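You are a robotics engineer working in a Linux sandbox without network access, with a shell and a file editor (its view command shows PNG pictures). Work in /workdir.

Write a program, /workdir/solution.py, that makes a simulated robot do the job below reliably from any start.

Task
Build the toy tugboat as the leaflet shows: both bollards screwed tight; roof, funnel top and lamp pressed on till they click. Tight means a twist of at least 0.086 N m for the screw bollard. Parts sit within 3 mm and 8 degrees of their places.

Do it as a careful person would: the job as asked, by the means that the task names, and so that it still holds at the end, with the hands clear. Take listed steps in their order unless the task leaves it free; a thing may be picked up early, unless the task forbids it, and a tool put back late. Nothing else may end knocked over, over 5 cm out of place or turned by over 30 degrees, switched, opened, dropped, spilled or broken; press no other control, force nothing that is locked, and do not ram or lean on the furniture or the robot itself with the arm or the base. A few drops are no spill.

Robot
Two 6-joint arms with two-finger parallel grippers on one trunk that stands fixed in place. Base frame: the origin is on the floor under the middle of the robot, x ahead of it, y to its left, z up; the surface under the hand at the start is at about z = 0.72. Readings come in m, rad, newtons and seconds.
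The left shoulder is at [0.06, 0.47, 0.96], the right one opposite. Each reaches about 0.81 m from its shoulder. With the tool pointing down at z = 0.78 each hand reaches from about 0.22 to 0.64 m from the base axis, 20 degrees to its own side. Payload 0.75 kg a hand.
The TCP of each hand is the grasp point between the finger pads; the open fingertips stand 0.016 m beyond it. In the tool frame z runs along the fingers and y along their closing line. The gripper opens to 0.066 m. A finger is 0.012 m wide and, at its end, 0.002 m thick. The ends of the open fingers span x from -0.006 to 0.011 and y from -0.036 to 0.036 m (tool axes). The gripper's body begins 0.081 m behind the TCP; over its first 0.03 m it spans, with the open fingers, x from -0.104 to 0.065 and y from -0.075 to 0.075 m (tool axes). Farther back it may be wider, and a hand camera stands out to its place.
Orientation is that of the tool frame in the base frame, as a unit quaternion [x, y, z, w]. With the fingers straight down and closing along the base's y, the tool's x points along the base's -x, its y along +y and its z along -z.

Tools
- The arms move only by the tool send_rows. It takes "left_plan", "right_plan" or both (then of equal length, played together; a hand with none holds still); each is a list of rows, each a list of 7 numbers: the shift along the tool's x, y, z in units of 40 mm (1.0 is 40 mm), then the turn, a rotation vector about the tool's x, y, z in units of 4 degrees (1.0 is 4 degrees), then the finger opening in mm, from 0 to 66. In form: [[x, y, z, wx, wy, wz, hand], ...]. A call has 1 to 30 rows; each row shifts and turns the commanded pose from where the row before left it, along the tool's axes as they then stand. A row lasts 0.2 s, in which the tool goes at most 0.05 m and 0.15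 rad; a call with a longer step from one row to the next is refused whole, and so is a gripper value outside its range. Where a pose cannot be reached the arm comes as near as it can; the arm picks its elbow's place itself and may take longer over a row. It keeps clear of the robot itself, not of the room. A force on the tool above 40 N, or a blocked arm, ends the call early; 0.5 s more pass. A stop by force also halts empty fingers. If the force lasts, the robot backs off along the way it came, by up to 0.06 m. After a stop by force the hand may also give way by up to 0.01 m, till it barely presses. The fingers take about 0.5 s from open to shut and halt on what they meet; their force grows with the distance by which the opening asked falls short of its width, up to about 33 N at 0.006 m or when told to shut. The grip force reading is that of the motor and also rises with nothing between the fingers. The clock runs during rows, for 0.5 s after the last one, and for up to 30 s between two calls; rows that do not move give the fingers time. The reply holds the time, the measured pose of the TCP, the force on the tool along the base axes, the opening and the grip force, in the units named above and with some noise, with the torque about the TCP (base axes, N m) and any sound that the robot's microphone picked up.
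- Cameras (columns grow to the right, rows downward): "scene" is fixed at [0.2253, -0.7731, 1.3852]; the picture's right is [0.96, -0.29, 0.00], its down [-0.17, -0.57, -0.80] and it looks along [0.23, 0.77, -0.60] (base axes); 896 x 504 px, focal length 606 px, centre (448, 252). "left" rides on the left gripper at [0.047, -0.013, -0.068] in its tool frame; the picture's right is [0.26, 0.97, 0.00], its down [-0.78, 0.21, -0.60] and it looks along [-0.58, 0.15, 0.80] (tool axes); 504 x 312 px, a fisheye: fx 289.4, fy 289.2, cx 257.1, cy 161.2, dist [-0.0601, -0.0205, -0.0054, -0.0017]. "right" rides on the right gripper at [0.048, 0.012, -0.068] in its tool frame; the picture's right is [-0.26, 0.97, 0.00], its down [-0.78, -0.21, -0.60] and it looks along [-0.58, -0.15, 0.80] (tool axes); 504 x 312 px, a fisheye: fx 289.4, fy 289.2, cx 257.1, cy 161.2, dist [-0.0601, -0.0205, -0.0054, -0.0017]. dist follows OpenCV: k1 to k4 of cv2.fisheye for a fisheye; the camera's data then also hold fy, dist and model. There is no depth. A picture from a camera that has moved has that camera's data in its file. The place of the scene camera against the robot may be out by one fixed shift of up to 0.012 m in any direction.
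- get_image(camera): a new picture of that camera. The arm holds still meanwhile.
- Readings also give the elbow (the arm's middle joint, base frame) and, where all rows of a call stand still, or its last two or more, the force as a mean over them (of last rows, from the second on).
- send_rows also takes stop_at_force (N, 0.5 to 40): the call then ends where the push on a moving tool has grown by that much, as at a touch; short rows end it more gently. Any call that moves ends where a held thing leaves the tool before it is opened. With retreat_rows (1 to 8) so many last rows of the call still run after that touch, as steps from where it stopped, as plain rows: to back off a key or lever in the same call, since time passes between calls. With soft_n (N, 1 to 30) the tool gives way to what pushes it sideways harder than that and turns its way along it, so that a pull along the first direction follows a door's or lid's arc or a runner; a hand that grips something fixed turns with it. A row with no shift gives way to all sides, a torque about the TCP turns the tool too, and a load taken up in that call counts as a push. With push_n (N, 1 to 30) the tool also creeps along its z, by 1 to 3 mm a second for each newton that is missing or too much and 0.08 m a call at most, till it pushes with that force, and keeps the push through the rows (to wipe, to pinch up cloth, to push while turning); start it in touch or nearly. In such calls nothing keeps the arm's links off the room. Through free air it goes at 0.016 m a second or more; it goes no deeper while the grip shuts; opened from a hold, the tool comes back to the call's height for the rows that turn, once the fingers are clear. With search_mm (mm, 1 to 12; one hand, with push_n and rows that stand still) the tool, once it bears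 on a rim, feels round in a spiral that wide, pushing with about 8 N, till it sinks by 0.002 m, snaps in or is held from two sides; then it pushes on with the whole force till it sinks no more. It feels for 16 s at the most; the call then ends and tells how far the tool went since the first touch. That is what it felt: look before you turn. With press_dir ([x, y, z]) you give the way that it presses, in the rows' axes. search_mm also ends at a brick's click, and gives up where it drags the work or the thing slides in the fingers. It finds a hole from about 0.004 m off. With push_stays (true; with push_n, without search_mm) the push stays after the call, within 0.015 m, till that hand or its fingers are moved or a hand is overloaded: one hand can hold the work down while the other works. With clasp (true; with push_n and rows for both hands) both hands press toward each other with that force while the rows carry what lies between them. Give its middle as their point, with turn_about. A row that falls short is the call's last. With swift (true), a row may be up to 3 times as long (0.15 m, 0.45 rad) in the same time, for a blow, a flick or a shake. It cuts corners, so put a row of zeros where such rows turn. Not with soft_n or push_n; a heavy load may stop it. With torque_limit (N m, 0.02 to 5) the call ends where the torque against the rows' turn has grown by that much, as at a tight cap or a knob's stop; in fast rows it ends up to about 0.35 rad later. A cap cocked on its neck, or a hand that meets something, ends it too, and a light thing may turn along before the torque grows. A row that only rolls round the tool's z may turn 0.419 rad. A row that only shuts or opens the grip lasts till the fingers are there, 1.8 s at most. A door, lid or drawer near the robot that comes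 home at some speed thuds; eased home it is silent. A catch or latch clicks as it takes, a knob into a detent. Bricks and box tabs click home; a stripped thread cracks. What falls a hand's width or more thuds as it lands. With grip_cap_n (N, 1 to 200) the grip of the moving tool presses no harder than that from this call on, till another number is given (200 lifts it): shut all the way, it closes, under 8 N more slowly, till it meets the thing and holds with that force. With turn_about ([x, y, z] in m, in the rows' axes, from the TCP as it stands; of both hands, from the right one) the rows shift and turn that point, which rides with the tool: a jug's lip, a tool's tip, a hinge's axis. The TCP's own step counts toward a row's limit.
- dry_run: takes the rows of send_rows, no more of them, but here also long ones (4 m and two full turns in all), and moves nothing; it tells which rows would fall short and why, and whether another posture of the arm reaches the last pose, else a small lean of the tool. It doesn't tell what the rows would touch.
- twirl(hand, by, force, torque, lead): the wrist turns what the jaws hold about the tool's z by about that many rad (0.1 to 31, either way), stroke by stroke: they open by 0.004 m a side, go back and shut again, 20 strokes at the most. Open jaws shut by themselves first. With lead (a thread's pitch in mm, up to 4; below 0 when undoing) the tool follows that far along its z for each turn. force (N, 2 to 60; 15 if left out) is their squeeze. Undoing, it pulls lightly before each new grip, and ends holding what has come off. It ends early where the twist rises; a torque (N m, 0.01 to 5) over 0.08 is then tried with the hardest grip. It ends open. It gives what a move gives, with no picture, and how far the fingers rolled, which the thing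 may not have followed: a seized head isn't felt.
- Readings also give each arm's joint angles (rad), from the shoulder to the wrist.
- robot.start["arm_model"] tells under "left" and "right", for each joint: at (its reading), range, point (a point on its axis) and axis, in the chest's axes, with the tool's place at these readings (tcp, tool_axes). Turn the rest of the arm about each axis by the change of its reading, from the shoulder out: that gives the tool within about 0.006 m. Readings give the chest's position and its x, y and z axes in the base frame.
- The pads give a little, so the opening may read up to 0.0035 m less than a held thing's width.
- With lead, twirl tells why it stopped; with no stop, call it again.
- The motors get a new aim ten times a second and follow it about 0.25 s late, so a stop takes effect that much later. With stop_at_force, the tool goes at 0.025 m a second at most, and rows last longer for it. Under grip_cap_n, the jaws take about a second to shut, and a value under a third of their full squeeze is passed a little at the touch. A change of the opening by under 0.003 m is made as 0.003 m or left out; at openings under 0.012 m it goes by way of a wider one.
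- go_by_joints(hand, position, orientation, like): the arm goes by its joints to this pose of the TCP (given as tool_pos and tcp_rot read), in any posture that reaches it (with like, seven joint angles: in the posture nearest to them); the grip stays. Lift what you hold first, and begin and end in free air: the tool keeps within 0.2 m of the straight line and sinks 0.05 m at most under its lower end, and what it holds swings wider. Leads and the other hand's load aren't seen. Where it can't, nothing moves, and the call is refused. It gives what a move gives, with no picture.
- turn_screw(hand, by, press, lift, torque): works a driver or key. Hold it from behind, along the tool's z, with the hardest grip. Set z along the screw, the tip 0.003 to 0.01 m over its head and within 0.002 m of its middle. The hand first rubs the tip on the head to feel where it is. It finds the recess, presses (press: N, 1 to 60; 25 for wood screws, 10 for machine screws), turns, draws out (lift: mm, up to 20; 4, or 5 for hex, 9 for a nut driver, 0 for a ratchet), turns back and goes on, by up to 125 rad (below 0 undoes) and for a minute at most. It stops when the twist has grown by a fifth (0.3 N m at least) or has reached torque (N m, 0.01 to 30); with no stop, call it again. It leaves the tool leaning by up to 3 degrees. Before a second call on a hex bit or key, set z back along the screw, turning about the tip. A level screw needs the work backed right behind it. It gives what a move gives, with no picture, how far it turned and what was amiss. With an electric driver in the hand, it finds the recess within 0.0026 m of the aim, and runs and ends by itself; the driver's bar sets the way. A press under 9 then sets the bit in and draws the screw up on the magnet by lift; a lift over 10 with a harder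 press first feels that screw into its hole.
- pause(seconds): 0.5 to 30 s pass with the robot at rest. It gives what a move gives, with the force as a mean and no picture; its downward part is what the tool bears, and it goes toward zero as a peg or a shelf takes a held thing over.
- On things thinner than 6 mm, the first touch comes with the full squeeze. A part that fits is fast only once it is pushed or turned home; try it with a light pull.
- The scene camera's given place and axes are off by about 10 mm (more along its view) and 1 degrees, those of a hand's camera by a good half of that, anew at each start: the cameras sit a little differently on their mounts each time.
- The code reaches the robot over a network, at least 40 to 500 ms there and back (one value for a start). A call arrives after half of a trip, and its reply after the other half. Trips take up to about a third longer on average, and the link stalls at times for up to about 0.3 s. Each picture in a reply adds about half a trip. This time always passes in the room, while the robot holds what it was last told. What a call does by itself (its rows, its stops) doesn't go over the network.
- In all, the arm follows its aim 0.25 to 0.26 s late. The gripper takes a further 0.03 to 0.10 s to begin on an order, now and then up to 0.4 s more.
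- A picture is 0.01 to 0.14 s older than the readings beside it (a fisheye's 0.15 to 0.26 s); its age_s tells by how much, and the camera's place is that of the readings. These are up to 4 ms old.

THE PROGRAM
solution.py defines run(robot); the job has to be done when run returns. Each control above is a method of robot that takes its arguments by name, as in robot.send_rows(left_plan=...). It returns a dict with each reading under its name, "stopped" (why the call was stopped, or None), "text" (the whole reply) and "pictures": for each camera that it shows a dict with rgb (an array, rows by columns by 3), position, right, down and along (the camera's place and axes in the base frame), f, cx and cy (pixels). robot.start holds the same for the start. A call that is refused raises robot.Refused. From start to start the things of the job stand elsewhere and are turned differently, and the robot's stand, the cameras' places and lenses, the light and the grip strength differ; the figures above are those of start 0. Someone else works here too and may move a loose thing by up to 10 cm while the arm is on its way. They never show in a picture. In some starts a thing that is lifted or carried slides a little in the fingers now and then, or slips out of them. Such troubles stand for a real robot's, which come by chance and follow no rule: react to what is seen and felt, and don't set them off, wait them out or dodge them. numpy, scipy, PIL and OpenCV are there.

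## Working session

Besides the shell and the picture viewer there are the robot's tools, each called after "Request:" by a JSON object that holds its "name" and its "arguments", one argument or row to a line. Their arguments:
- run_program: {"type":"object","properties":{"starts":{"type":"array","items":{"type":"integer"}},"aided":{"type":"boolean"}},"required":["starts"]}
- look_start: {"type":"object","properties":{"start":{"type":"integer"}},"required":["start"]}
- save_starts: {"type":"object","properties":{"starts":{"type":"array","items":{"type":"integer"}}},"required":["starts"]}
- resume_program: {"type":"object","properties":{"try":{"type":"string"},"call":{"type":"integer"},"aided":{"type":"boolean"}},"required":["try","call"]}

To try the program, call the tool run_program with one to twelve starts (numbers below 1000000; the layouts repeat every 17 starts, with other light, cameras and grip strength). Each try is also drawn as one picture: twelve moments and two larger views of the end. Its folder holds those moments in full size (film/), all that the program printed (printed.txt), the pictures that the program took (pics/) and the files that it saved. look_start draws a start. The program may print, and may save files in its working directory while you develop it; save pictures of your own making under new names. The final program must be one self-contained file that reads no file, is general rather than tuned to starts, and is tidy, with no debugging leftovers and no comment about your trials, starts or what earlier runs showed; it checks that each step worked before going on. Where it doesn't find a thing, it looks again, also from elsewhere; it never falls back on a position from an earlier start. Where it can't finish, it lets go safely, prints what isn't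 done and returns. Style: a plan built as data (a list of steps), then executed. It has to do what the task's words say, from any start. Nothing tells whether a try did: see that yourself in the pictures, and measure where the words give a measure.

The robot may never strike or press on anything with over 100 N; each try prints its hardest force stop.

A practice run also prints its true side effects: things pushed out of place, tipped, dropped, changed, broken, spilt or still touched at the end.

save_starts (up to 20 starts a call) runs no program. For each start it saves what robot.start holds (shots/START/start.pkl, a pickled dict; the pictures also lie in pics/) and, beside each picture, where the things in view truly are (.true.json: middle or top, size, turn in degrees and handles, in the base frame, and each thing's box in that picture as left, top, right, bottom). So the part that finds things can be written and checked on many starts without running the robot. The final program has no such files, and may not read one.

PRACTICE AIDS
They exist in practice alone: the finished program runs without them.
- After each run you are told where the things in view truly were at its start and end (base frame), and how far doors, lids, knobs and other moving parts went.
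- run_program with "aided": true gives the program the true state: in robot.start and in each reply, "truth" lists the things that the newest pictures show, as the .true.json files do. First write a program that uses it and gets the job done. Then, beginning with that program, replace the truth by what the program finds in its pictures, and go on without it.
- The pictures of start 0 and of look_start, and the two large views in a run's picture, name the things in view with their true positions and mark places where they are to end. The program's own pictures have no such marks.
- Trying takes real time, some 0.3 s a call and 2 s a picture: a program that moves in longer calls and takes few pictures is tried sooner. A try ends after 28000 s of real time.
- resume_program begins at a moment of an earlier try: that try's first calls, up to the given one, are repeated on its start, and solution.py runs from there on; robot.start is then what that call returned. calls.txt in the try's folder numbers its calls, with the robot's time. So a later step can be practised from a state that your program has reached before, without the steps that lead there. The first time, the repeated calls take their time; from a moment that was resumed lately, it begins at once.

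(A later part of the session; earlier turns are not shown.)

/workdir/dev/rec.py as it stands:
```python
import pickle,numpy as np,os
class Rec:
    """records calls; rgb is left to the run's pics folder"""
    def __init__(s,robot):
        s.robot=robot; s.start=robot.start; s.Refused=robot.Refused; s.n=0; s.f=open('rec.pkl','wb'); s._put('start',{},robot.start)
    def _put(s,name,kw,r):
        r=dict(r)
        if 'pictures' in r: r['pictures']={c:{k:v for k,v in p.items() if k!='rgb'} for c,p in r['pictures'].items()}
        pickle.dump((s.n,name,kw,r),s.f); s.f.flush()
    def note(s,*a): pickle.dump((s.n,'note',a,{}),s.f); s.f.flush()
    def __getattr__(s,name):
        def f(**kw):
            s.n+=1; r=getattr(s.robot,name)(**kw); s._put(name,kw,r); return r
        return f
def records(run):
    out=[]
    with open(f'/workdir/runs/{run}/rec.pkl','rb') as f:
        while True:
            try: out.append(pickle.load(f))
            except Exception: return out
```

```bash
cd /workdir; ls; wc -l src/*.py dev/harness.py; cat src/geo.py src/parts.py
```

```text
dev
mont.py
pics
runs
shots
solution.py
src
start0
v
  243 src/arm.py
  165 src/bench.py
  252 src/geo.py
  189 src/parts.py
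  133 src/plan.py
  283 src/scene.py
  130 src/space.py
   37 src/steps.py
  173 src/vis.py
  206 src/work.py
   41 dev/harness.py
 1852 total
import cv2
import numpy as np
from scipy.spatial.transform import Rotation

# ---------------------------------------------------------------- rigid motions

MM = 0.001
UP = np.array([0.0, 0.0, 1.0])


def rot_x(a):
    c, s = np.cos(a), np.sin(a)
    return np.array([[1, 0, 0], [0, c, -s], [0, s, c]])


def rot_y(a):
    c, s = np.cos(a), np.sin(a)
    return np.array([[c, 0, s], [0, 1, 0], [-s, 0, c]])


def rot_z(a):
    c, s = np.cos(a), np.sin(a)
    return np.array([[c, -s, 0], [s, c, 0], [0, 0, 1]])


def rot_of(vector):
    return cv2.Rodrigues(np.asarray(vector, float))[0]


def vector_of(rot):
    skew = np.array([rot[2, 1] - rot[1, 2], rot[0, 2] - rot[2, 0], rot[1, 0] - rot[0, 1]]) / 2
    sine, cosine = np.linalg.norm(skew), (np.trace(rot) - 1) / 2
    if cosine < -0.9:
        return Rotation.from_matrix(rot).as_rotvec()
    return skew * (np.arctan2(sine, cosine) / sine if sine > 1e-12 else 1.0)


def frame(position=(0, 0, 0), rot=None):
    pose = np.eye(4)
    pose[:3, 3] = position
    if rot is not None:
        pose[:3, :3] = rot
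    return pose


def inverse(pose):
    return frame(-pose[:3, :3].T @ pose[:3, 3], pose[:3, :3].T)


def carry(pose, points):
    return np.asarray(points) @ pose[:3, :3].T + pose[:3, 3]


def nudge(step):
    """The pose of a shift (first three numbers) and a turn (last three)."""
    return frame(step[:3], rot_of(step[3:6]))


def step_of(pose):
    return np.concatenate([pose[:3, 3], vector_of(pose[:3, :3])])


def shifted(pose, by):
    return frame(pose[:3, 3] + by, pose[:3, :3])


def spun(pose, angle, about):
    """A pose turned about the upright line through a point."""
    return frame(about, rot_z(angle)) @ shifted(pose, -about)


def unit(vectors):
    vectors = np.asarray(vectors, float)
    return vectors / np.maximum(np.linalg.norm(vectors, axis=-1, keepdims=True), 1e-12)


def wrap(angle, period=2 * np.pi):
    return (angle + period / 2) % period - period / 2


def heading(pose):
    return np.arctan2(pose[1, 0], pose[0, 0])


def lean(pose):
    return np.arccos(np.clip(pose[2, 2], -1, 1))


def cross(a, b):
    return np.stack([a[..., 1] * b[..., 2] - a[..., 2] * b[..., 1], a[..., 2] * b[..., 0] - a[..., 0] * b[..., 2],
                     a[..., 0] * b[..., 1] - a[..., 1] * b[..., 0]], -1)


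# ---------------------------------------------------------------- shapes

class Shape:
    """A rigid body made of coloured four-cornered faces; it is built in millimetres."""

    def __init__(self):
        self.vertices, self.quads, self.colours, self.smooth, self.marks = [], [], [], [], []

    def loft(self, rings, colours, caps=(True, True), smooth=False):
        """Skin a sequence of counter-clockwise rings of points, given from the bottom up."""
        count, base = len(rings[0]), len(self.vertices)
        if not isinstance(colours, list):
            colours = [colours] * max(len(rings) - 1, 1)
        for ring in rings:
            self.vertices.extend(ring)
        for k in range(len(rings) - 1):
            low, high = base + k * count, base + (k + 1) * count
            for i in range(count):
                j = (i + 1) % count
                self._face([low + i, low + j, high + j, high + i], colours[k], smooth)
        if caps[0]:
            self._fan([base + i for i in range(count)][::-1], colours[0])
        if caps[1]:
            self._fan([base + (len(rings) - 1) * count + i for i in range(count)], colours[-1])
        return self

    def _face(self, quad, colour, smooth=False):
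        self.quads.append(quad)
        self.colours.append(colour)
        self.smooth.append(smooth)

    def _fan(self, loop, colour):
        for i in range(1, len(loop) - 1, 2):
            self._face([loop[0], loop[i], loop[i + 1], loop[min(i + 2, len(loop) - 1)]], colour)

    def prism(self, outline, low, high, colour, at=None):
        rings = [np.column_stack([outline, np.full(len(outline), z)]) for z in (low, high)]
        return self.loft(rings if at is None else [carry(at, ring) for ring in rings], colour)

    def box(self, x, y, z, colour, at=None):
        return self.prism([(x[0], y[0]), (x[1], y[0]), (x[1], y[1]), (x[0], y[1])], z[0], z[1], colour, at)

    def turned(self, profile, colours, at=None, caps=(True, True), sides=24, smooth=False):
        """A body of revolution about z, from (radius, height) pairs."""
        angles = np.arange(sides) * 2 * np.pi / sides
        grow = 1 + (np.pi / sides) ** 2 / 3
        rings = [np.column_stack([r * grow * np.cos(angles), r * grow * np.sin(angles), np.full(sides, z)])
                 for r, z in profile]
        return self.loft(rings if at is None else [carry(at, ring) for ring in rings], colours, caps, smooth)

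    def tube(self, inner, outer, low, high, colour, at=None):
        profile = [(inner, low), (outer, low), (outer, high), (inner, high), (inner, low)]
        return self.turned(profile, colour, at, caps=(False, False))

    def patch(self, outline, at, colour):
        """A flat print on the plane z = 0 of the frame `at`."""
        return self.loft([carry(at, np.column_stack([outline, np.full(len(outline), 0.03)]))], colour, (False, True))

    def done(self):
        self.vertices = np.array(self.vertices, float) * MM
        self.quads, self.smooth = np.array(self.quads), np.array(self.smooth)
        self.paints = np.array([HUE_OF.get(c, -1) for c in self.colours])
        self.colours = np.array([PAINTS[c] for c in self.colours], np.float32)
        corners = self.vertices[self.quads]
        self.normals = unit(cross(corners[:, 2] - corners[:, 0], corners[:, 3] - corners[:, 1]))
        self.low, self.high = self.vertices.min(0), self.vertices.max(0)
        self.middle = (self.low + self.high) / 2
        self.radius = np.linalg.norm(self.vertices - self.middle, axis=1).max()
        twin = np.unique(np.round(self.vertices, 7), axis=0, return_index=True, return_inverse=True)
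        same = twin[1][twin[2].ravel()]
        faces_at = {}
        for face, quad in enumerate(same[self.quads]):
            for a, b in zip(quad, np.roll(quad, -1)):
                if a != b:
                    faces_at.setdefault((min(a, b), max(a, b)), []).append(face)
        self.edges = np.array(list(faces_at))
        self.beside = np.array([(faces[0], faces[-1]) for faces in faces_at.values()])
        a, b = self.beside.T
        bent = (self.normals[a] * self.normals[b]).sum(1) < np.cos(np.radians(28))
        self.sharp = (a == b) | (bent & ~(self.smooth[a] & self.smooth[b])) | (self.colours[a] != self.colours[b]).any(1)
        return self

    def skin(self, spacing):
        """Points all over the surface, about `spacing` apart."""
        points = []
        for a, b, c, d in self.vertices[self.quads]:
            u, v = (np.linspace(0, 1, int(max(np.linalg.norm(p - q), np.linalg.norm(r - s)) / spacing + 1.8))[:, None, None]
                    for p, q, r, s in ((a, b, d, c), (a, d, b, c)))
            near, far = a + (b - a) * u, d + (c - d) * u
            points.append((near + (far - near) * v.reshape(1, -1, 1)).reshape(-1, 3))
        points = np.concatenate(points)
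        return points[np.unique(np.round(points / (0.7 * spacing)), axis=0, return_index=True)[1]]

    def cast(self, eye, rays):
        """Distance and face of the first hit of each ray from `eye` (inf and -1 for none)."""
        depth, which = np.full(len(rays), np.inf), np.full(len(rays), -1)
        towards = self.middle - eye
        along = rays @ towards
        near = np.flatnonzero((towards @ towards - np.maximum(along, 0) ** 2) < self.radius ** 2 * 1.01)
        corners = self.vertices[self.quads] - eye
        offset = (corners[:, 0] * self.normals).sum(1)
        front = np.flatnonzero(offset < 0)
        if not len(near) or not len(front):
            return depth, which
        corners = corners[front]
        walls = unit(cross(np.roll(corners, -1, 1), corners)).astype(np.float32).transpose(1, 2, 0)
        for start in range(0, len(near), 4000):
            chunk = near[start:start + 4000]
            some = rays[chunk].astype(np.float32)
            inside = some @ walls[0] >= -1e-6
            for wall in walls[1:]:
                inside &= some @ wall >= -1e-6
            ray, face = np.nonzero(inside)
            ray, face = chunk[ray], front[face]
            reach = offset[face] / np.minimum((rays[ray] * self.normals[face]).sum(1), -1e-9)
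            order = np.argsort(-reach)
            depth[ray[order]], which[ray[order]] = reach[order], face[order]
        return depth, which

    def outline(self, eye, spacing):
        """Points on the creases and contours that face `eye`, `spacing` radians apart, as (edge, fraction)."""
        front = ((eye - self.vertices[self.quads[:, 0]]) * self.normals).sum(1) > 0
        a, b = front[self.beside.T]
        shown = np.flatnonzero((self.sharp & (a | b)) | (a != b))
        ends = self.vertices[self.edges[shown]] - eye
        span = np.linalg.norm(unit(ends[:, 0]) - unit(ends[:, 1]), axis=1) / spacing
        total = np.cumsum(span)
        marks = np.arange(0.5, total[-1], 1.0) if len(total) else np.zeros(0)
        index = np.searchsorted(total, marks)
        return shown[index], 1 - (total[index] - marks) / np.maximum(span[index], 1e-9)

    def on_edges(self, edge, fraction):
        a, b = self.vertices[self.edges[edge, 0]], self.vertices[self.edges[edge, 1]]
        return a + (b - a) * fraction[:, None], unit(b - a)


PAINTS = {
    "red": (175, 45, 48), "tan": (205, 175, 120), "white": (215, 210, 205), "blue": (62, 105, 180),
    "yellow": (220, 180, 40), "black": (52, 50, 52), "steel": (125, 125, 130), "brown": (110, 72, 48),
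    "orange": (225, 115, 45), "amber": (235, 160, 65), "green": (75, 150, 60), "teal": (68, 108, 108),
    "glass": (40, 75, 95), "table": (200, 196, 192), "finger": (36, 35, 35), "hoop": (35, 35, 35),
    "hole": (45, 55, 55), "brass": (170, 135, 55),
}


# How each paint shows in a picture that is balanced on the board: mean and spread of the
# log brightness, of log red over green and of log blue over green.
HUES = {
    "teal": (4.53, 0.24, -0.42, 0.06, 0.0, 0.035), "red": (4.15, 0.45, 0.95, 0.33, 0.0, 0.07),
    "tan": (4.95, 0.3, 0.04, 0.05, -0.36, 0.07), "white": (5.2, 0.28, -0.11, 0.04, -0.04, 0.03),
    "steel": (4.92, 0.17, -0.135, 0.04, 0.0, 0.028), "black": (4.0, 0.36, -0.13, 0.08, -0.01, 0.04),
    "brown": (4.3, 0.25, 0.2, 0.07, -0.29, 0.08), "orange": (4.75, 0.32, 0.4, 0.14, -0.65, 0.22),
    "yellow": (4.5, 0.45, 0.07, 0.06, -1.3, 0.38), "blue": (4.4, 0.45, -0.55, 0.14, 0.42, 0.09),
    "green": (4.15, 0.45, -0.6, 0.14, -0.68, 0.22),
}
HUE_OF = {name: k for k, name in enumerate(HUES)}
HUE_OF["amber"] = HUE_OF["orange"]
ALIKE = np.eye(len(HUES), dtype=np.float32)
ALIKE[3:5, 3:5] = (1, 0.3), (0.8, 1.2)
from geo import *
# ---------------------------------------------------------------- the kit (millimetres; x points to the bow)

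BOARD_TOP, TABLE_TOP = 0.728, 0.7205
QUARTER = np.pi / 2
ROUND = 24


def spot(x=0.0, y=0.0, z=0.0, rot=None):
    return frame((x, y, z), rot)


def mirrored(half):
    return np.array([(x, -y) for x, y in half] + list(half[::-1]))


def oblong(length, width):
    return mirrored([(-length, width), (length, width)])


def polygon(radius, sides=20):
    angles = (np.arange(sides) + 0.5) * 2 * np.pi / sides
    return radius * np.column_stack([np.cos(angles), np.sin(angles)])


def level(outline, z):
    return np.column_stack([outline, np.full(len(outline), z)])


def inset(outline, by):
    inward = unit(np.roll(outline, -1, 0) - outline)[:, ::-1] * (-1, 1)
    before = np.roll(inward, 1, 0)
    return outline + by * (inward + before) / (1 + (inward * before).sum(1))[:, None]


def wall(quarter, out, along=0.0, z=0.0):
    """A frame on an upright wall that faces so many quarter turns from the bow."""
    return frame(rot=rot_z(quarter * QUARTER)) @ spot(out, along, z, np.array([[0, 0, 1.0], [1, 0, 0], [0, 1, 0]]))


STUDS, HOLES, POCKETS = (-109.5, 104.0), (-109.0, 105.0), (-45.6, 19.3)
RIM, FLOOR, DECK, CABIN, HOUSE, ROOF, RING = 43.4, 18.2, 5.9, 35.3, 30.1, 10.6, 13.6
POST, CUP, PEG, FORK = -26.1, (71.1, 29.0), (-75.8, 35.2), (-165.6, 0.0, 35.6)


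def hull_shape():
    rim = mirrored([(-135.3, 48.1), (-117.0, 57.3), (26.8, 57.3), (63.1, 52.9), (93.2, 43.1), (118.2, 26.5), (133.5, 7.4)])
    shape = Shape().loft([level(rim * (0.894, 0.786), 0), level(rim, RIM), level(inset(rim, 4.2), RIM),
                          level(inset(rim, 7.1), FLOOR)], "red")
    for x in STUDS:
        shape.turned([(6.9, FLOOR), (6.9, 43.8)], "red", spot(x))
        shape.turned([(4.0, 43.8), (4.0, 62.0), (3.0, 63.9)], "white", spot(x))
    for x in POCKETS:
        walls = ((17.7, FLOOR), (17.7, 22.6), (14.8, 22.6), (14.8, FLOOR))
        shape.loft([level(oblong(half, half) + (x, 0), z) for half, z in walls], "red", (False, False))
    for y in ((-31.4, -23.7), (23.7, 31.4)):
        shape.box((-177.4, -130.3), y, (22.0, 32.1), "red")
        shape.box((-177.4, -169.9), y, (32.1, 42.3), "red").box((-161.3, -153.8), y, (32.1, 42.3), "red")
    return shape


def deck_shape():
    rim = mirrored([(-135.1, 48.2), (-119.2, 57.7), (27.9, 57.7), (64.8, 53.1), (95.1, 43.0), (120.0, 26.0), (135.1, 7.0)])
    shape = Shape().prism(rim, 0, DECK, "tan").box((-45.0, 45.3), (-23.1, 23.1), (DECK, 18.5), "tan")
    for x in HOLES:
        shape.patch(polygon(4.56), spot(x, 0, DECK), "hole")
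    for side in (-1, 1):
        shape.turned([(6.87, DECK), (6.87, 17.0)], "tan", spot(PEG[0], side * PEG[1]))
        shape.tube(10.46, 13.45, DECK, 12.3, "tan", spot(CUP[0], side * CUP[1]))
    return shape


def cabin_shape():
    shape = Shape().loft([level(oblong(49.85, 27.85), z) for z in (0, 14.4, CABIN)], ["blue", "white"])
    shape.box((10.8, 43.1), (-19.1, 19.1), (CABIN, 42.5), "white")
    shape.turned([(5.75, CABIN), (5.75, 77.6), (4.5, 77.6), (4.5, 85.3), (3.0, 86.8)], "white", spot(POST))
    for quarter in (1, 3):
        for along in (-33.9, -11.3, 11.3, 33.9):
            shape.patch(polygon(5.87), wall(quarter, 27.85, along, 24.85), "glass")
    return shape


def house_shape():
    shape = Shape().box((-21, 21), (-23.9, 23.9), (0, HOUSE), "yellow").box((-18.4, 18.4), (-21.35, 21.35), (HOUSE, 35.4), "yellow")
    for quarter in range(4):
        out, middle, half = (23.9, 9.25, 7.57) if quarter % 2 else (21.0, 10.6, 8.65)
        for along in (-middle, middle):
            shape.patch(oblong(half, 6.05), wall(quarter, out, along, 21.9), "glass")
    return shape


def life_ring_shape():
    corners = ((12.8, 3.2), (12.8, 8.3), (11.2, 8.3), (11.2, 3.2))
    profile = [(r + 3.2 * np.sin(a), z - 3.2 * np.cos(a))
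               for k, (r, z) in enumerate(corners) for a in (k + np.array([0, 0.5, 1])) * QUARTER]
    return Shape().turned(profile + profile[:1], "orange", caps=(False, False), smooth=True)


def lamp_shape():
    dome = [(7.27, 8.7)] + [(7.27 * np.cos(a), 13.1 + 7.3 * np.sin(a)) for a in np.linspace(0, 1.4, 6)]
    return Shape().turned([(7.1, 0), (7.1, 8.7)], "orange").turned(dome, "amber", smooth=True)


def wheel_shape():
    shape, axle = Shape(), spot(rot=rot_x(QUARTER))
    for low in (-22.6, 19.4):
        shape.prism(polygon(25.0, 8), low, low + 3.2, "yellow", axle)
    for low in (-32.8, 22.6):
        shape.turned([(3.5, low), (3.5, low + 10.2)], "white", axle)
    for k in range(4):
        shape.box((-24.5, 24.5), (-19.4, 19.4), (-1, 1), "yellow", spot(rot=rot_y((k + 0.5) * np.pi / 4)))
    return shape


def finger_shape(side):
    """A finger in the tool's frame, with the hand shut."""
    rings = []
    for z, front in ((-81, 19.2), (-59, 19.1), (-57, 23.6), (-54, 25.8), (-51, 27.0), (-48, 27.1), (-45, 26.4),
                     (-42, 24.2), (-38, 19.3), (15.88, 8.55)):
        back = 15.8 - z
        low, inner, outer = -1.36 - 0.358 * min(back, 68), 0.1 * min(back, 73) - 0.05, 1.81 + 0.442 * back if z > -40 else 27.07
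        near, far = sorted((side * inner, side * outer))
        rings.append(np.array([(low, near, z), (front, near, z), (front, far, z), (low, far, z)]))
    return Shape().loft(rings, "finger").done()


FINGERS = {side: finger_shape(side) for side in (-1, 1)}


class Pinch:
    """Where a part may be held: the point between the pads, the headings of the closing line, and the width there."""

    def __init__(self, point, width, headings=(0,), toll=0.0):
        self.point, self.width, self.headings, self.toll = np.array(point) * MM, width * MM, np.radians(headings), toll


class Kind:
    """A sort of part: its shape, how often it repeats in a turn, its pinches and the ways it can lie."""

    def __init__(self, name, shape, repeats=1, pinches=(), tumbles=(), flips=False):
        self.name, self.shape, self.repeats, self.pinches = name, shape.done(), repeats, pinches
        self.twins = [frame(rot=rot_z(k * 2 * np.pi / repeats)) for k in range(repeats)]
        if flips:
            self.twins += [twin @ frame(UP * self.shape.high[2], rot_x(np.pi)) for twin in self.twins]
        self.rests = [frame(-UP * (self.shape.vertices @ turn[2]).min(), turn) for turn in (np.eye(3), *tumbles)]


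class Part:
    def __init__(self, kind, pose):
        self.kind, self.shape, self.pose, self.fitted = kind, kind.shape, pose, False

    @property
    def middle(self):
        return carry(self.pose, self.shape.middle)


ON_SIDE, ON_EDGE, OVER = rot_y(QUARTER), rot_x(QUARTER), rot_y(np.pi)
ANY_WAY = range(0, 360, 15)

BOARD = Kind("board", Shape().box((-349.2, 349.2), (-179.1, 179.1), (-7.6, 0), "teal"), 2)
HULL = Kind("hull", hull_shape())
DECK_PLATE = Kind("deck", deck_shape(), 1, [Pinch((x, 0, 13), 46.2, (0, 180), toll) for x, toll in ((-6, 0), (-28, 3), (16, 3), (30, 6))])
WEIGHT = Kind("ballast weight", Shape().box((-13.85, 13.85), (-13.85, 13.85), (0, 19.3), "steel"), 4,
              [Pinch((0, 0, 13.5), 27.7)], [ON_SIDE], True)
BOLLARD = Kind("bollard", Shape().turned([(8.5, 0), (8.5, 7.45), (12.57, 7.45), (12.57, 17.8), (8.6, 19), (2, 20)], "black"),
               ROUND, [Pinch((0, 0, 12.8), 25.1)], [ON_SIDE, OVER])
BARREL = Kind("barrel", Shape().turned([(9.7, z) for z in (0, 7.3, 9.9, 17.6, 20.2, 27.5)],
                                       ["brown", "hoop", "brown", "hoop", "brown"]),
              ROUND, [Pinch((0, 0, 17), 19.4)], [ON_SIDE], True)
LIFE_RING = Kind("life ring", life_ring_shape(), ROUND, [Pinch((0, 0, 7.5), 32.0)], [], True)
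CABIN_BOX = Kind("cabin", cabin_shape(), 1, [Pinch((0, 0, 24), 55.7, (0, 180)), Pinch((POST, 0, 56), 11.5, ANY_WAY, 3.0)], [ON_EDGE])
RED_RING, WHITE_RING = (Kind(f"{paint} funnel ring", Shape().tube(6.5, 14.8, 0, RING, paint), ROUND,
                             [Pinch((0, 0, 8.5), 29.6)], [ON_SIDE], True) for paint in ("red", "white"))
FUNNEL_TOP = Kind("funnel top", Shape().turned([(15.77, 0), (15.77, 16.6), (12.5, 16.6), (12.5, 12.4)], "black"),
                  ROUND, [Pinch((0, 0, 9), 31.5)], [ON_SIDE, OVER])
WHEELHOUSE = Kind("wheelhouse", house_shape(), 2, [Pinch((0, 0, 21), 47.8), Pinch((0, 0, 21), 42.0, (90,))], [ON_SIDE, ON_EDGE, OVER])
ROOF_PLATE = Kind("roof", Shape().box((-22.8, 22.8), (-25.75, 25.75), (0, ROOF), "blue").tube(7.3, 10.6, ROOF, 22.3, "blue"), 2,
                  [Pinch((0, 0, 7.5), 51.5), Pinch((0, 0, 7.5), 45.6, (90,)), Pinch((0, 0, 17.5), 21.2, ANY_WAY[:12], 3.0)], [OVER])
MAST = Kind("mast", Shape().turned([(7, 0), (7, 26), (3.64, 26), (3.64, 57.2), (2.24, 57.2), (2.24, 65.2), (1, 66.7)], "white"),
            ROUND, [Pinch((0, 0, 19.5), 14.0)], [ON_SIDE])
PENNANT = Kind("pennant", Shape().tube(4.15, 7, 0, 17.6, "green").prism([(6.5, 0.3), (31.7, 9), (6.5, 17.5)], -1, 1, "green",
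                                                                      spot(rot=ON_EDGE)),
               1, [Pinch((0, 0, 9.5), 14.0, (0, 180)), Pinch((0, 0, 9.5), 14.0, (-30, -15, 15, 30, 150, 165, 195, 210), 1.0)],
               [rot_y(0.19) @ ON_EDGE], True)
LAMP = Kind("lamp", lamp_shape(), ROUND, [Pinch((0, 0, 9.5), 14.4)], [ON_SIDE])
WHEEL = Kind("paddle wheel", wheel_shape(), 2, [Pinch((0, 0, 15), 45.2)])

KIT = [CABIN_BOX, WHEEL, WHEELHOUSE, ROOF_PLATE, WEIGHT, WEIGHT, FUNNEL_TOP, RED_RING, RED_RING, WHITE_RING, LIFE_RING,
       LIFE_RING, BARREL, BARREL, BOLLARD, BOLLARD, MAST, PENNANT, LAMP]
```

```bash
cd /workdir; cat src/arm.py src/steps.py
```

```text
from vis import *
# ---------------------------------------------------------------- the arms

SHOULDERS = {"left": (0.06, 0.47, 0.96), "right": (0.06, -0.47, 0.96)}
MOUNTS = {"left": (0.0475, -0.0126, -0.0674, -0.5443, -0.4190, 1.2634),
          "right": (0.0475, 0.0126, -0.0672, -0.4489, -0.5820, 1.7590)}
UPPER_ARM, FOREARM, HAND = np.array([0.06, 0.0, 0.3]), 0.3, 0.1998
TOOL_AXES = np.array([[0.0, 0, 1], [0, 1, 0], [-1, 0, 0]])
JOINT_LOW = np.array([-2.9, -1.5, 0.36, -2.4, 0.26, -2.95])
JOINT_HIGH = np.array([2.9, 1.18, 2.75, 2.4, 2.1, 2.95])
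COMPLIANCE = 1 / np.array([260.0, 380, 330, 110, 55, 15])
GOING_ON, TURNING_BACK = np.array([0.3, 0.06, 0.1, 0.005, 0.005, 0.005]), np.array([6.0, 9, 9, 0.02, 0.02, 0.03])
WIDE_OPEN = 66 * MM


def linkage(joints):
    """Axes and pivots of the six joints and the tool's pose, all seen from the shoulder."""
    waist = rot_z(joints[0])
    upper = waist @ rot_y(joints[1])
    fore = upper @ rot_y(joints[2] - np.pi / 2)
    cuff = fore @ rot_x(joints[3]) @ rot_y(joints[4])
    elbow = upper @ UPPER_ARM
    wrist = elbow + fore[:, 0] * FOREARM
    axes = np.array([UP, waist[:, 1], waist[:, 1], fore[:, 0], cuff[:, 1], cuff[:, 0]])
    pivots = np.array([np.zeros(3), np.zeros(3), elbow, wrist, wrist, wrist])
    return axes, pivots, frame(wrist + cuff[:, 0] * HAND, cuff @ rot_x(joints[5]) @ TOOL_AXES)


def jacobian(joints, point=(0, 0, 0)):
    """Shift of a point of the tool and turn of the tool for each joint, in the shoulder's axes."""
    axes, pivots, tool = linkage(joints)
    return np.hstack([cross(axes, carry(tool, point) - pivots), axes]).T


def joints_for(tool):
    """Joint angles for one or many tool poses seen from the shoulder; nan where the arm is too short."""
    x, y, z = tool[..., :3, 0], tool[..., :3, 1], tool[..., :3, 2]
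    wrist = tool[..., :3, 3] - z * HAND
    waist, out, up = np.arctan2(wrist[..., 1], wrist[..., 0]), np.hypot(wrist[..., 0], wrist[..., 1]), wrist[..., 2]
    upper, span = np.linalg.norm(UPPER_ARM), np.hypot(out, up)
    cosine = (upper ** 2 + span ** 2 - FOREARM ** 2) / (2 * upper * span)
    rise = np.arctan2(out, up) - np.arccos(np.where(np.abs(cosine) <= 1, cosine, np.nan))
    shoulder = rise - np.arctan2(UPPER_ARM[0], UPPER_ARM[2])
    dip = np.arctan2(out - upper * np.sin(rise), up - upper * np.cos(rise))
    ahead = np.stack([np.cos(waist) * np.sin(dip), np.sin(waist) * np.sin(dip), np.cos(dip)], -1)
    aside = np.stack([-np.sin(waist), np.cos(waist), 0 * waist], -1)
    roll = np.arctan2((aside * z).sum(-1), -(cross(ahead, aside) * z).sum(-1))
    bend = np.arccos(np.clip((ahead * z).sum(-1), -1, 1))
    twist = np.arctan2((ahead * y).sum(-1), -(ahead * x).sum(-1))
    return np.stack([waist, shoulder, dip - shoulder, roll, bend, twist], -1)


def tool_turn(yaw, tilt):
    """The tool pointing down and tilted toward the heading `yaw`, with its camera behind."""
    return rot_z(yaw) @ rot_y(-tilt) @ np.diag([-1.0, 1, -1])


def eased(count):
    """Fractions of a move that starts and ends gently."""
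    speed = np.minimum(np.minimum(np.arange(count) + 0.6, 0.5 * np.arange(count)[::-1] + 0.2), 1.6)
    return np.cumsum(speed) / speed.sum()


class Setback(Exception):
    """Something did not work, and the step has to be taken up anew."""


class Arm:
    """One arm with its calibration. It makes up for the lag that friction gives each joint."""

    def __init__(self, link, side):
        self.link, self.side, self.mirror = link, side, 1 if side == "right" else -1
        self.shoulder = frame(SHOULDERS[side])
        self.nominal_mount = nudge(np.array(MOUNTS[side]))
        self.base, self.zero, self.mount, self.trim = self.shoulder.copy(), np.zeros(6), self.nominal_mount.copy(), np.eye(4)
        self.grip, self.board_colour = WIDE_OPEN, np.array(PAINTS["teal"], float)
        self.way, self.learnt = np.zeros(6), np.zeros((2, 6))
        self.read(link.reply)
        self.aim, self.in_step = self.joints.copy(), False
        self.rest = self.joints_at(frame((0.33, -0.47 * self.mirror, 1.0), tool_turn(0, 0)))

    def read(self, reply):
        side, mirror = self.side, self.mirror
        self.angles = np.array(reply[f"{side}_joint angles"])[[0, 1, 3, 4, 5, 6]] * (mirror, 1, 1, mirror, 1, mirror)
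        self.joints = self.fused(frame(reply[f"{side}_tool_pos"], Rotation.from_quat(reply[f"{side}_tcp_rot"]).as_matrix()))
        self.opening = reply[f"{side}_opening"]
        self.force = np.array(reply[f"{side}_force"])

    def fused(self, reading):
        """The joint angles that agree best with both the coarse joint readings and a reading of the tool's pose."""
        tool, read = linkage(self.angles)[2], inverse(self.shoulder) @ reading
        miss = np.concatenate([read[:3, 3] - tool[:3, 3], vector_of(read[:3, :3] @ tool[:3, :3].T)])
        weight = np.repeat([1 / 0.05, 1 / 1.2], 3)
        slope = jacobian(self.angles) * weight[:, None]
        return self.angles + np.linalg.solve(slope.T @ slope + np.eye(6) / 1.5 ** 2, slope.T @ (miss * weight))

    def photograph(self):
        picture = Picture(self.link.robot.get_image(camera=self.side)["pictures"][self.side])
        self.joints = self.fused(picture.given @ inverse(self.nominal_mount))
        return picture

    def pose_at(self, joints):
        return self.trim @ self.base @ linkage(joints + self.zero)[2]

    @property
    def pose(self):
        return self.pose_at(self.joints)

    def joints_at(self, pose):
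        return joints_for(inverse(self.trim @ self.base) @ pose) - self.zero

    def reaches(self, pose):
        joints = self.joints_at(pose)
        return ((joints > JOINT_LOW) & (joints < JOINT_HIGH)).all(-1)

    def bearing(self, point):
        return np.arctan2(*(point - self.base[:3, 3])[1::-1])

    def lag(self, joints, way):
        """How far each joint comes to rest from its aim after moving the given way."""
        pivots = linkage(joints)[1]
        outward = np.array([np.cos(joints[0]), np.sin(joints[0]), 0])
        load = max((7.4 * pivots[2] + 12.3 * pivots[3]) @ outward + 0.3, 2.0)
        rising = np.array([-4.8, 0.8 * load, 0.5, -3.0, -3.0, -6.0]) * 1e-3 + self.learnt[0]
        falling = np.array([4.8, 4.2 * load, 23.0, 3.5, 4.5, 6.0]) * 1e-3 + self.learnt[1]
        return (rising + falling) / 2 + way * (rising - falling) / 2

    def send(self, aims, **options):
        """Play a series of aims for the joints, one a row."""
        rows, last = [], self.aim
        for aim in aims:
            step = step_of(inverse(linkage(last)[2]) @ linkage(aim)[2])
            count = int(max(np.linalg.norm(step[:3]) / 0.046, np.linalg.norm(step[3:]) / 0.14)) + 1
            poses = [linkage(joints)[2] for joints in np.linspace(last, aim, count + 1)]
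            for a, b in zip(poses, poses[1:]):
                step = step_of(inverse(a) @ b)
                rows.append([float(v) for v in (*step[:3] / 0.04, *np.degrees(step[3:]) / 4, self.grip / MM)])
            last = aim
        self.aim = last
        for start in range(0, len(rows), 30):
            reply = self.link.call("send_rows", **{f"{self.side}_plan": rows[start:start + 30]}, **options)
            if reply["stopped"] or any("out of reach" in key for key in reply):
                self.aim, self.way, self.in_step = self.joints.copy(), np.zeros(6), False
                return False
        return True

    def follow(self, path, free=True, **options):
        """Take the joints through a path, one point a row. Only moves in free air teach the lag."""
        start, held, aim, aims = self.joints, self.joints.copy(), self.aim.copy(), []
        for k, joints in enumerate(path):
            ahead = path[min(k + 1, len(path) - 1)] - held
            turning = (ahead * self.way <= 0) & (np.abs(ahead) > np.array([1, 2, 3, 1, 1, 2]) * 1e-3)
            self.way = np.where(turning, np.sign(ahead), self.way)
            moving = turning | ((joints - held) * self.way > 1e-5)
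            held = np.where(moving, joints, held)
            aim = np.where(moving, joints - self.lag(joints, self.way), aim)
            aims.append(aim)
        if not self.send(aims, **options):
            return False
        if free:
            miss = np.clip(self.joints - self.aim - self.lag(self.joints, self.way), -0.01, 0.01)
            moved = np.abs(held - start) > 1e-3
            for row, way in enumerate((1, -1)):
                self.learnt[row] = np.clip(self.learnt[row] + 0.4 * miss * (moved & (self.way == way)), -0.015, 0.015)
        return True

    def path_to(self, start, goal, pace=1.0):
        """Rows of a move that is straight in the joints."""
        poses = [linkage(joints)[2] for joints in np.linspace(start, goal, 5)]
        steps = np.array([step_of(inverse(a) @ b) for a, b in zip(poses, poses[1:])])
        length = max(np.linalg.norm(steps[:, :3], axis=1).sum() / 0.038, np.linalg.norm(steps[:, 3:], axis=1).sum() / 0.13,
                     np.abs(goal - start).max() / 0.2)
        return start + (goal - start) * eased(int(length / pace + 2.8))[:, None]

    def line_to(self, start, goal, pace=1.0):
        """Rows of a move of the tool along a straight line, from joint angles to a pose."""
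        first = self.pose_at(start)
        turn, shift = vector_of(first[:3, :3].T @ goal[:3, :3]), goal[:3, 3] - first[:3, 3]
        length = max(np.linalg.norm(shift) / 0.02, np.linalg.norm(turn) / 0.1)
        path = self.joints_at(np.array([frame(first[:3, 3] + shift * part, first[:3, :3] @ rot_of(turn * part))
                                        for part in eased(int(length / pace + 2.6))]))
        if not ((path > JOINT_LOW - 0.08) & (path < JOINT_HIGH + 0.04)).all():
            raise Setback(f"the {self.side} arm cannot follow its line")
        return path

    def slide(self, goal, pace=1.0, free=True):
        return self.follow(self.line_to(self.joints, goal, pace), free)

    def offset(self, goal, marks):
        """How far some points of the tool are from where they are in `goal`: sideways at most, and upward on average."""
        miss = carry(self.pose, marks) - carry(goal, marks)
        return np.hypot(miss[:, 0], miss[:, 1]).max(), miss[:, 2].mean()

    def steer(self, goal, marks, drop=0.0, **options):
        """A small, exact move that brings the marks over their places in `goal` and lowers them by `drop`.

        The big joints only go on the way they last went; the wrist, whose friction is small, does the rest."""
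        axes, pose, joints = (self.trim @ self.base)[:3, :3], self.pose, self.joints + self.zero
        slopes = [np.kron(np.eye(2), axes) @ jacobian(joints, mark) for mark in marks]
        across, upward = 1 / np.sqrt(len(marks)), 0.4 if drop else 0.03
        slope = np.vstack([across * each[:2] for each in slopes] + [upward * np.mean(slopes, 0)[2], 0.012 * slopes[0][3:]])
        miss = np.concatenate([across * (carry(goal, marks) - carry(pose, marks))[:, :2].ravel(), [-upward * drop],
                               0.012 * vector_of(goal[:3, :3] @ pose[:3, :3].T)])
        options_tried = []
        for moves in np.ndindex(2, 2, 2, 2, 2, 2):
            some = slope * moves
            step = np.linalg.solve(some.T @ some + 1e-5 * np.eye(6), some.T @ miss)
            toll = np.where(step * self.way > 0, GOING_ON, TURNING_BACK) @ moves
            options_tried.append((np.linalg.norm(slope @ step - miss) ** 2 + toll * MM ** 2, step))
        step = min(options_tried, key=lambda option: option[0])[1]
        way = np.where(step == 0, self.way, np.sign(step))
        start = self.aim + 0.9 * (self.lag(self.joints, self.way) - self.lag(self.joints, way))
        self.way = way
        return self.send(start + step * eased(int(abs(drop) / 0.004 + 1.9))[:, None], **options)

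    def set_grip(self, opening, rows=1, **options):
        opening = float(np.clip(opening, 0, WIDE_OPEN))
        if opening != self.grip or options:
            self.grip = opening
            self.send([self.aim] * rows, **options)

    def get_in_step(self):
        """Tell the arm its aim outright, so that the rows that follow start from a known pose."""
        self.aim = self.joints - self.lag(self.joints, np.zeros(6))
        pose = self.shoulder @ linkage(self.aim)[2]
        self.link.call("go_by_joints", hand=self.side, position=pose[:3, 3].tolist(),
                       orientation=Rotation.from_matrix(pose[:3, :3]).as_quat().tolist(),
                       like=self.link.reply[f"{self.side}_joint angles"])
        self.way, self.in_step = np.zeros(6), True


class Link:
    """The line to the robot; every reply updates both arms."""

    def __init__(self, robot):
        self.robot, self.reply = robot, robot.start
        self.arms = [Arm(self, side) for side in ("right", "left")]

    def call(self, name, **arguments):
        self.reply = getattr(self.robot, name)(**arguments)
        for arm in self.arms:
            arm.read(self.reply)
        return self.reply
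from plan import *
# ---------------------------------------------------------------- the plan

class Step:
    """A part to be fitted: on which part and where, how deep it goes in, and which of its points have to meet."""

    def __init__(self, name, kind, host, at, depth, fasten=None, marks=((0, 0, 0),), yaw=0.0):
        self.name, self.kind, self.host, self.fasten = name, kind, host, fasten
        self.offset, self.depth, self.marks = frame(np.array(at) * MM, rot_z(yaw)), depth * MM, np.array(marks) * MM


def corners(length, width):
    return level(oblong(length, width), 0)


STEPS = [
    Step("aft ballast weight", WEIGHT, "hull", (POCKETS[0], 0, FLOOR), 4.4, marks=corners(14, 14)),
    Step("fore ballast weight", WEIGHT, "hull", (POCKETS[1], 0, FLOOR), 4.4, marks=corners(14, 14)),
    Step("deck", DECK_PLATE, "hull", (-0.75, 0, RIM), 20.5, marks=[(x, 0, 0) for x in HOLES]),
    Step("aft bollard", BOLLARD, "hull", (STUDS[0], 0, RIM + DECK), 14.6, "screw"),
    Step("fore bollard", BOLLARD, "hull", (STUDS[1], 0, RIM + DECK), 14.6, "screw"),
    Step("port barrel", BARREL, "deck", (*CUP, DECK), 6.4),
    Step("starboard barrel", BARREL, "deck", (CUP[0], -CUP[1], DECK), 6.4),
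    Step("port life ring", LIFE_RING, "deck", (*PEG, DECK), 11.1),
    Step("starboard life ring", LIFE_RING, "deck", (PEG[0], -PEG[1], DECK), 11.1),
    Step("cabin", CABIN_BOX, "deck", (0.15, 0, DECK), 12.6, marks=corners(45, 23)),
    Step("lower red funnel ring", RED_RING, "cabin", (POST, 0, CABIN), 51.5),
    Step("white funnel ring", WHITE_RING, "cabin", (POST, 0, CABIN + RING), 51.5 - RING),
    Step("upper red funnel ring", RED_RING, "cabin", (POST, 0, CABIN + 2 * RING), 51.5 - 2 * RING),
    Step("funnel top", FUNNEL_TOP, "cabin", (POST, 0, CABIN + 3 * RING), 51.5 - 3 * RING, "press"),
    Step("wheelhouse", WHEELHOUSE, "cabin", (26.95, 0, CABIN), 7.2, marks=corners(16, 19)),
    Step("roof", ROOF_PLATE, "wheelhouse", (0, 0, HOUSE), 5.3, "press", corners(18, 21)),
    Step("mast", MAST, "roof", (0, 0, ROOF), 11.7),
    Step("pennant", PENNANT, "mast", (0, 0, 26), 40.7, yaw=np.pi),
    Step("lamp", LAMP, "mast", (0, 0, 57.2), 9.5, "press"),
    Step("paddle wheel", WHEEL, "hull", FORK, 10.2, marks=[(0, y, 0) for y in (-27, 27)]),
]
```

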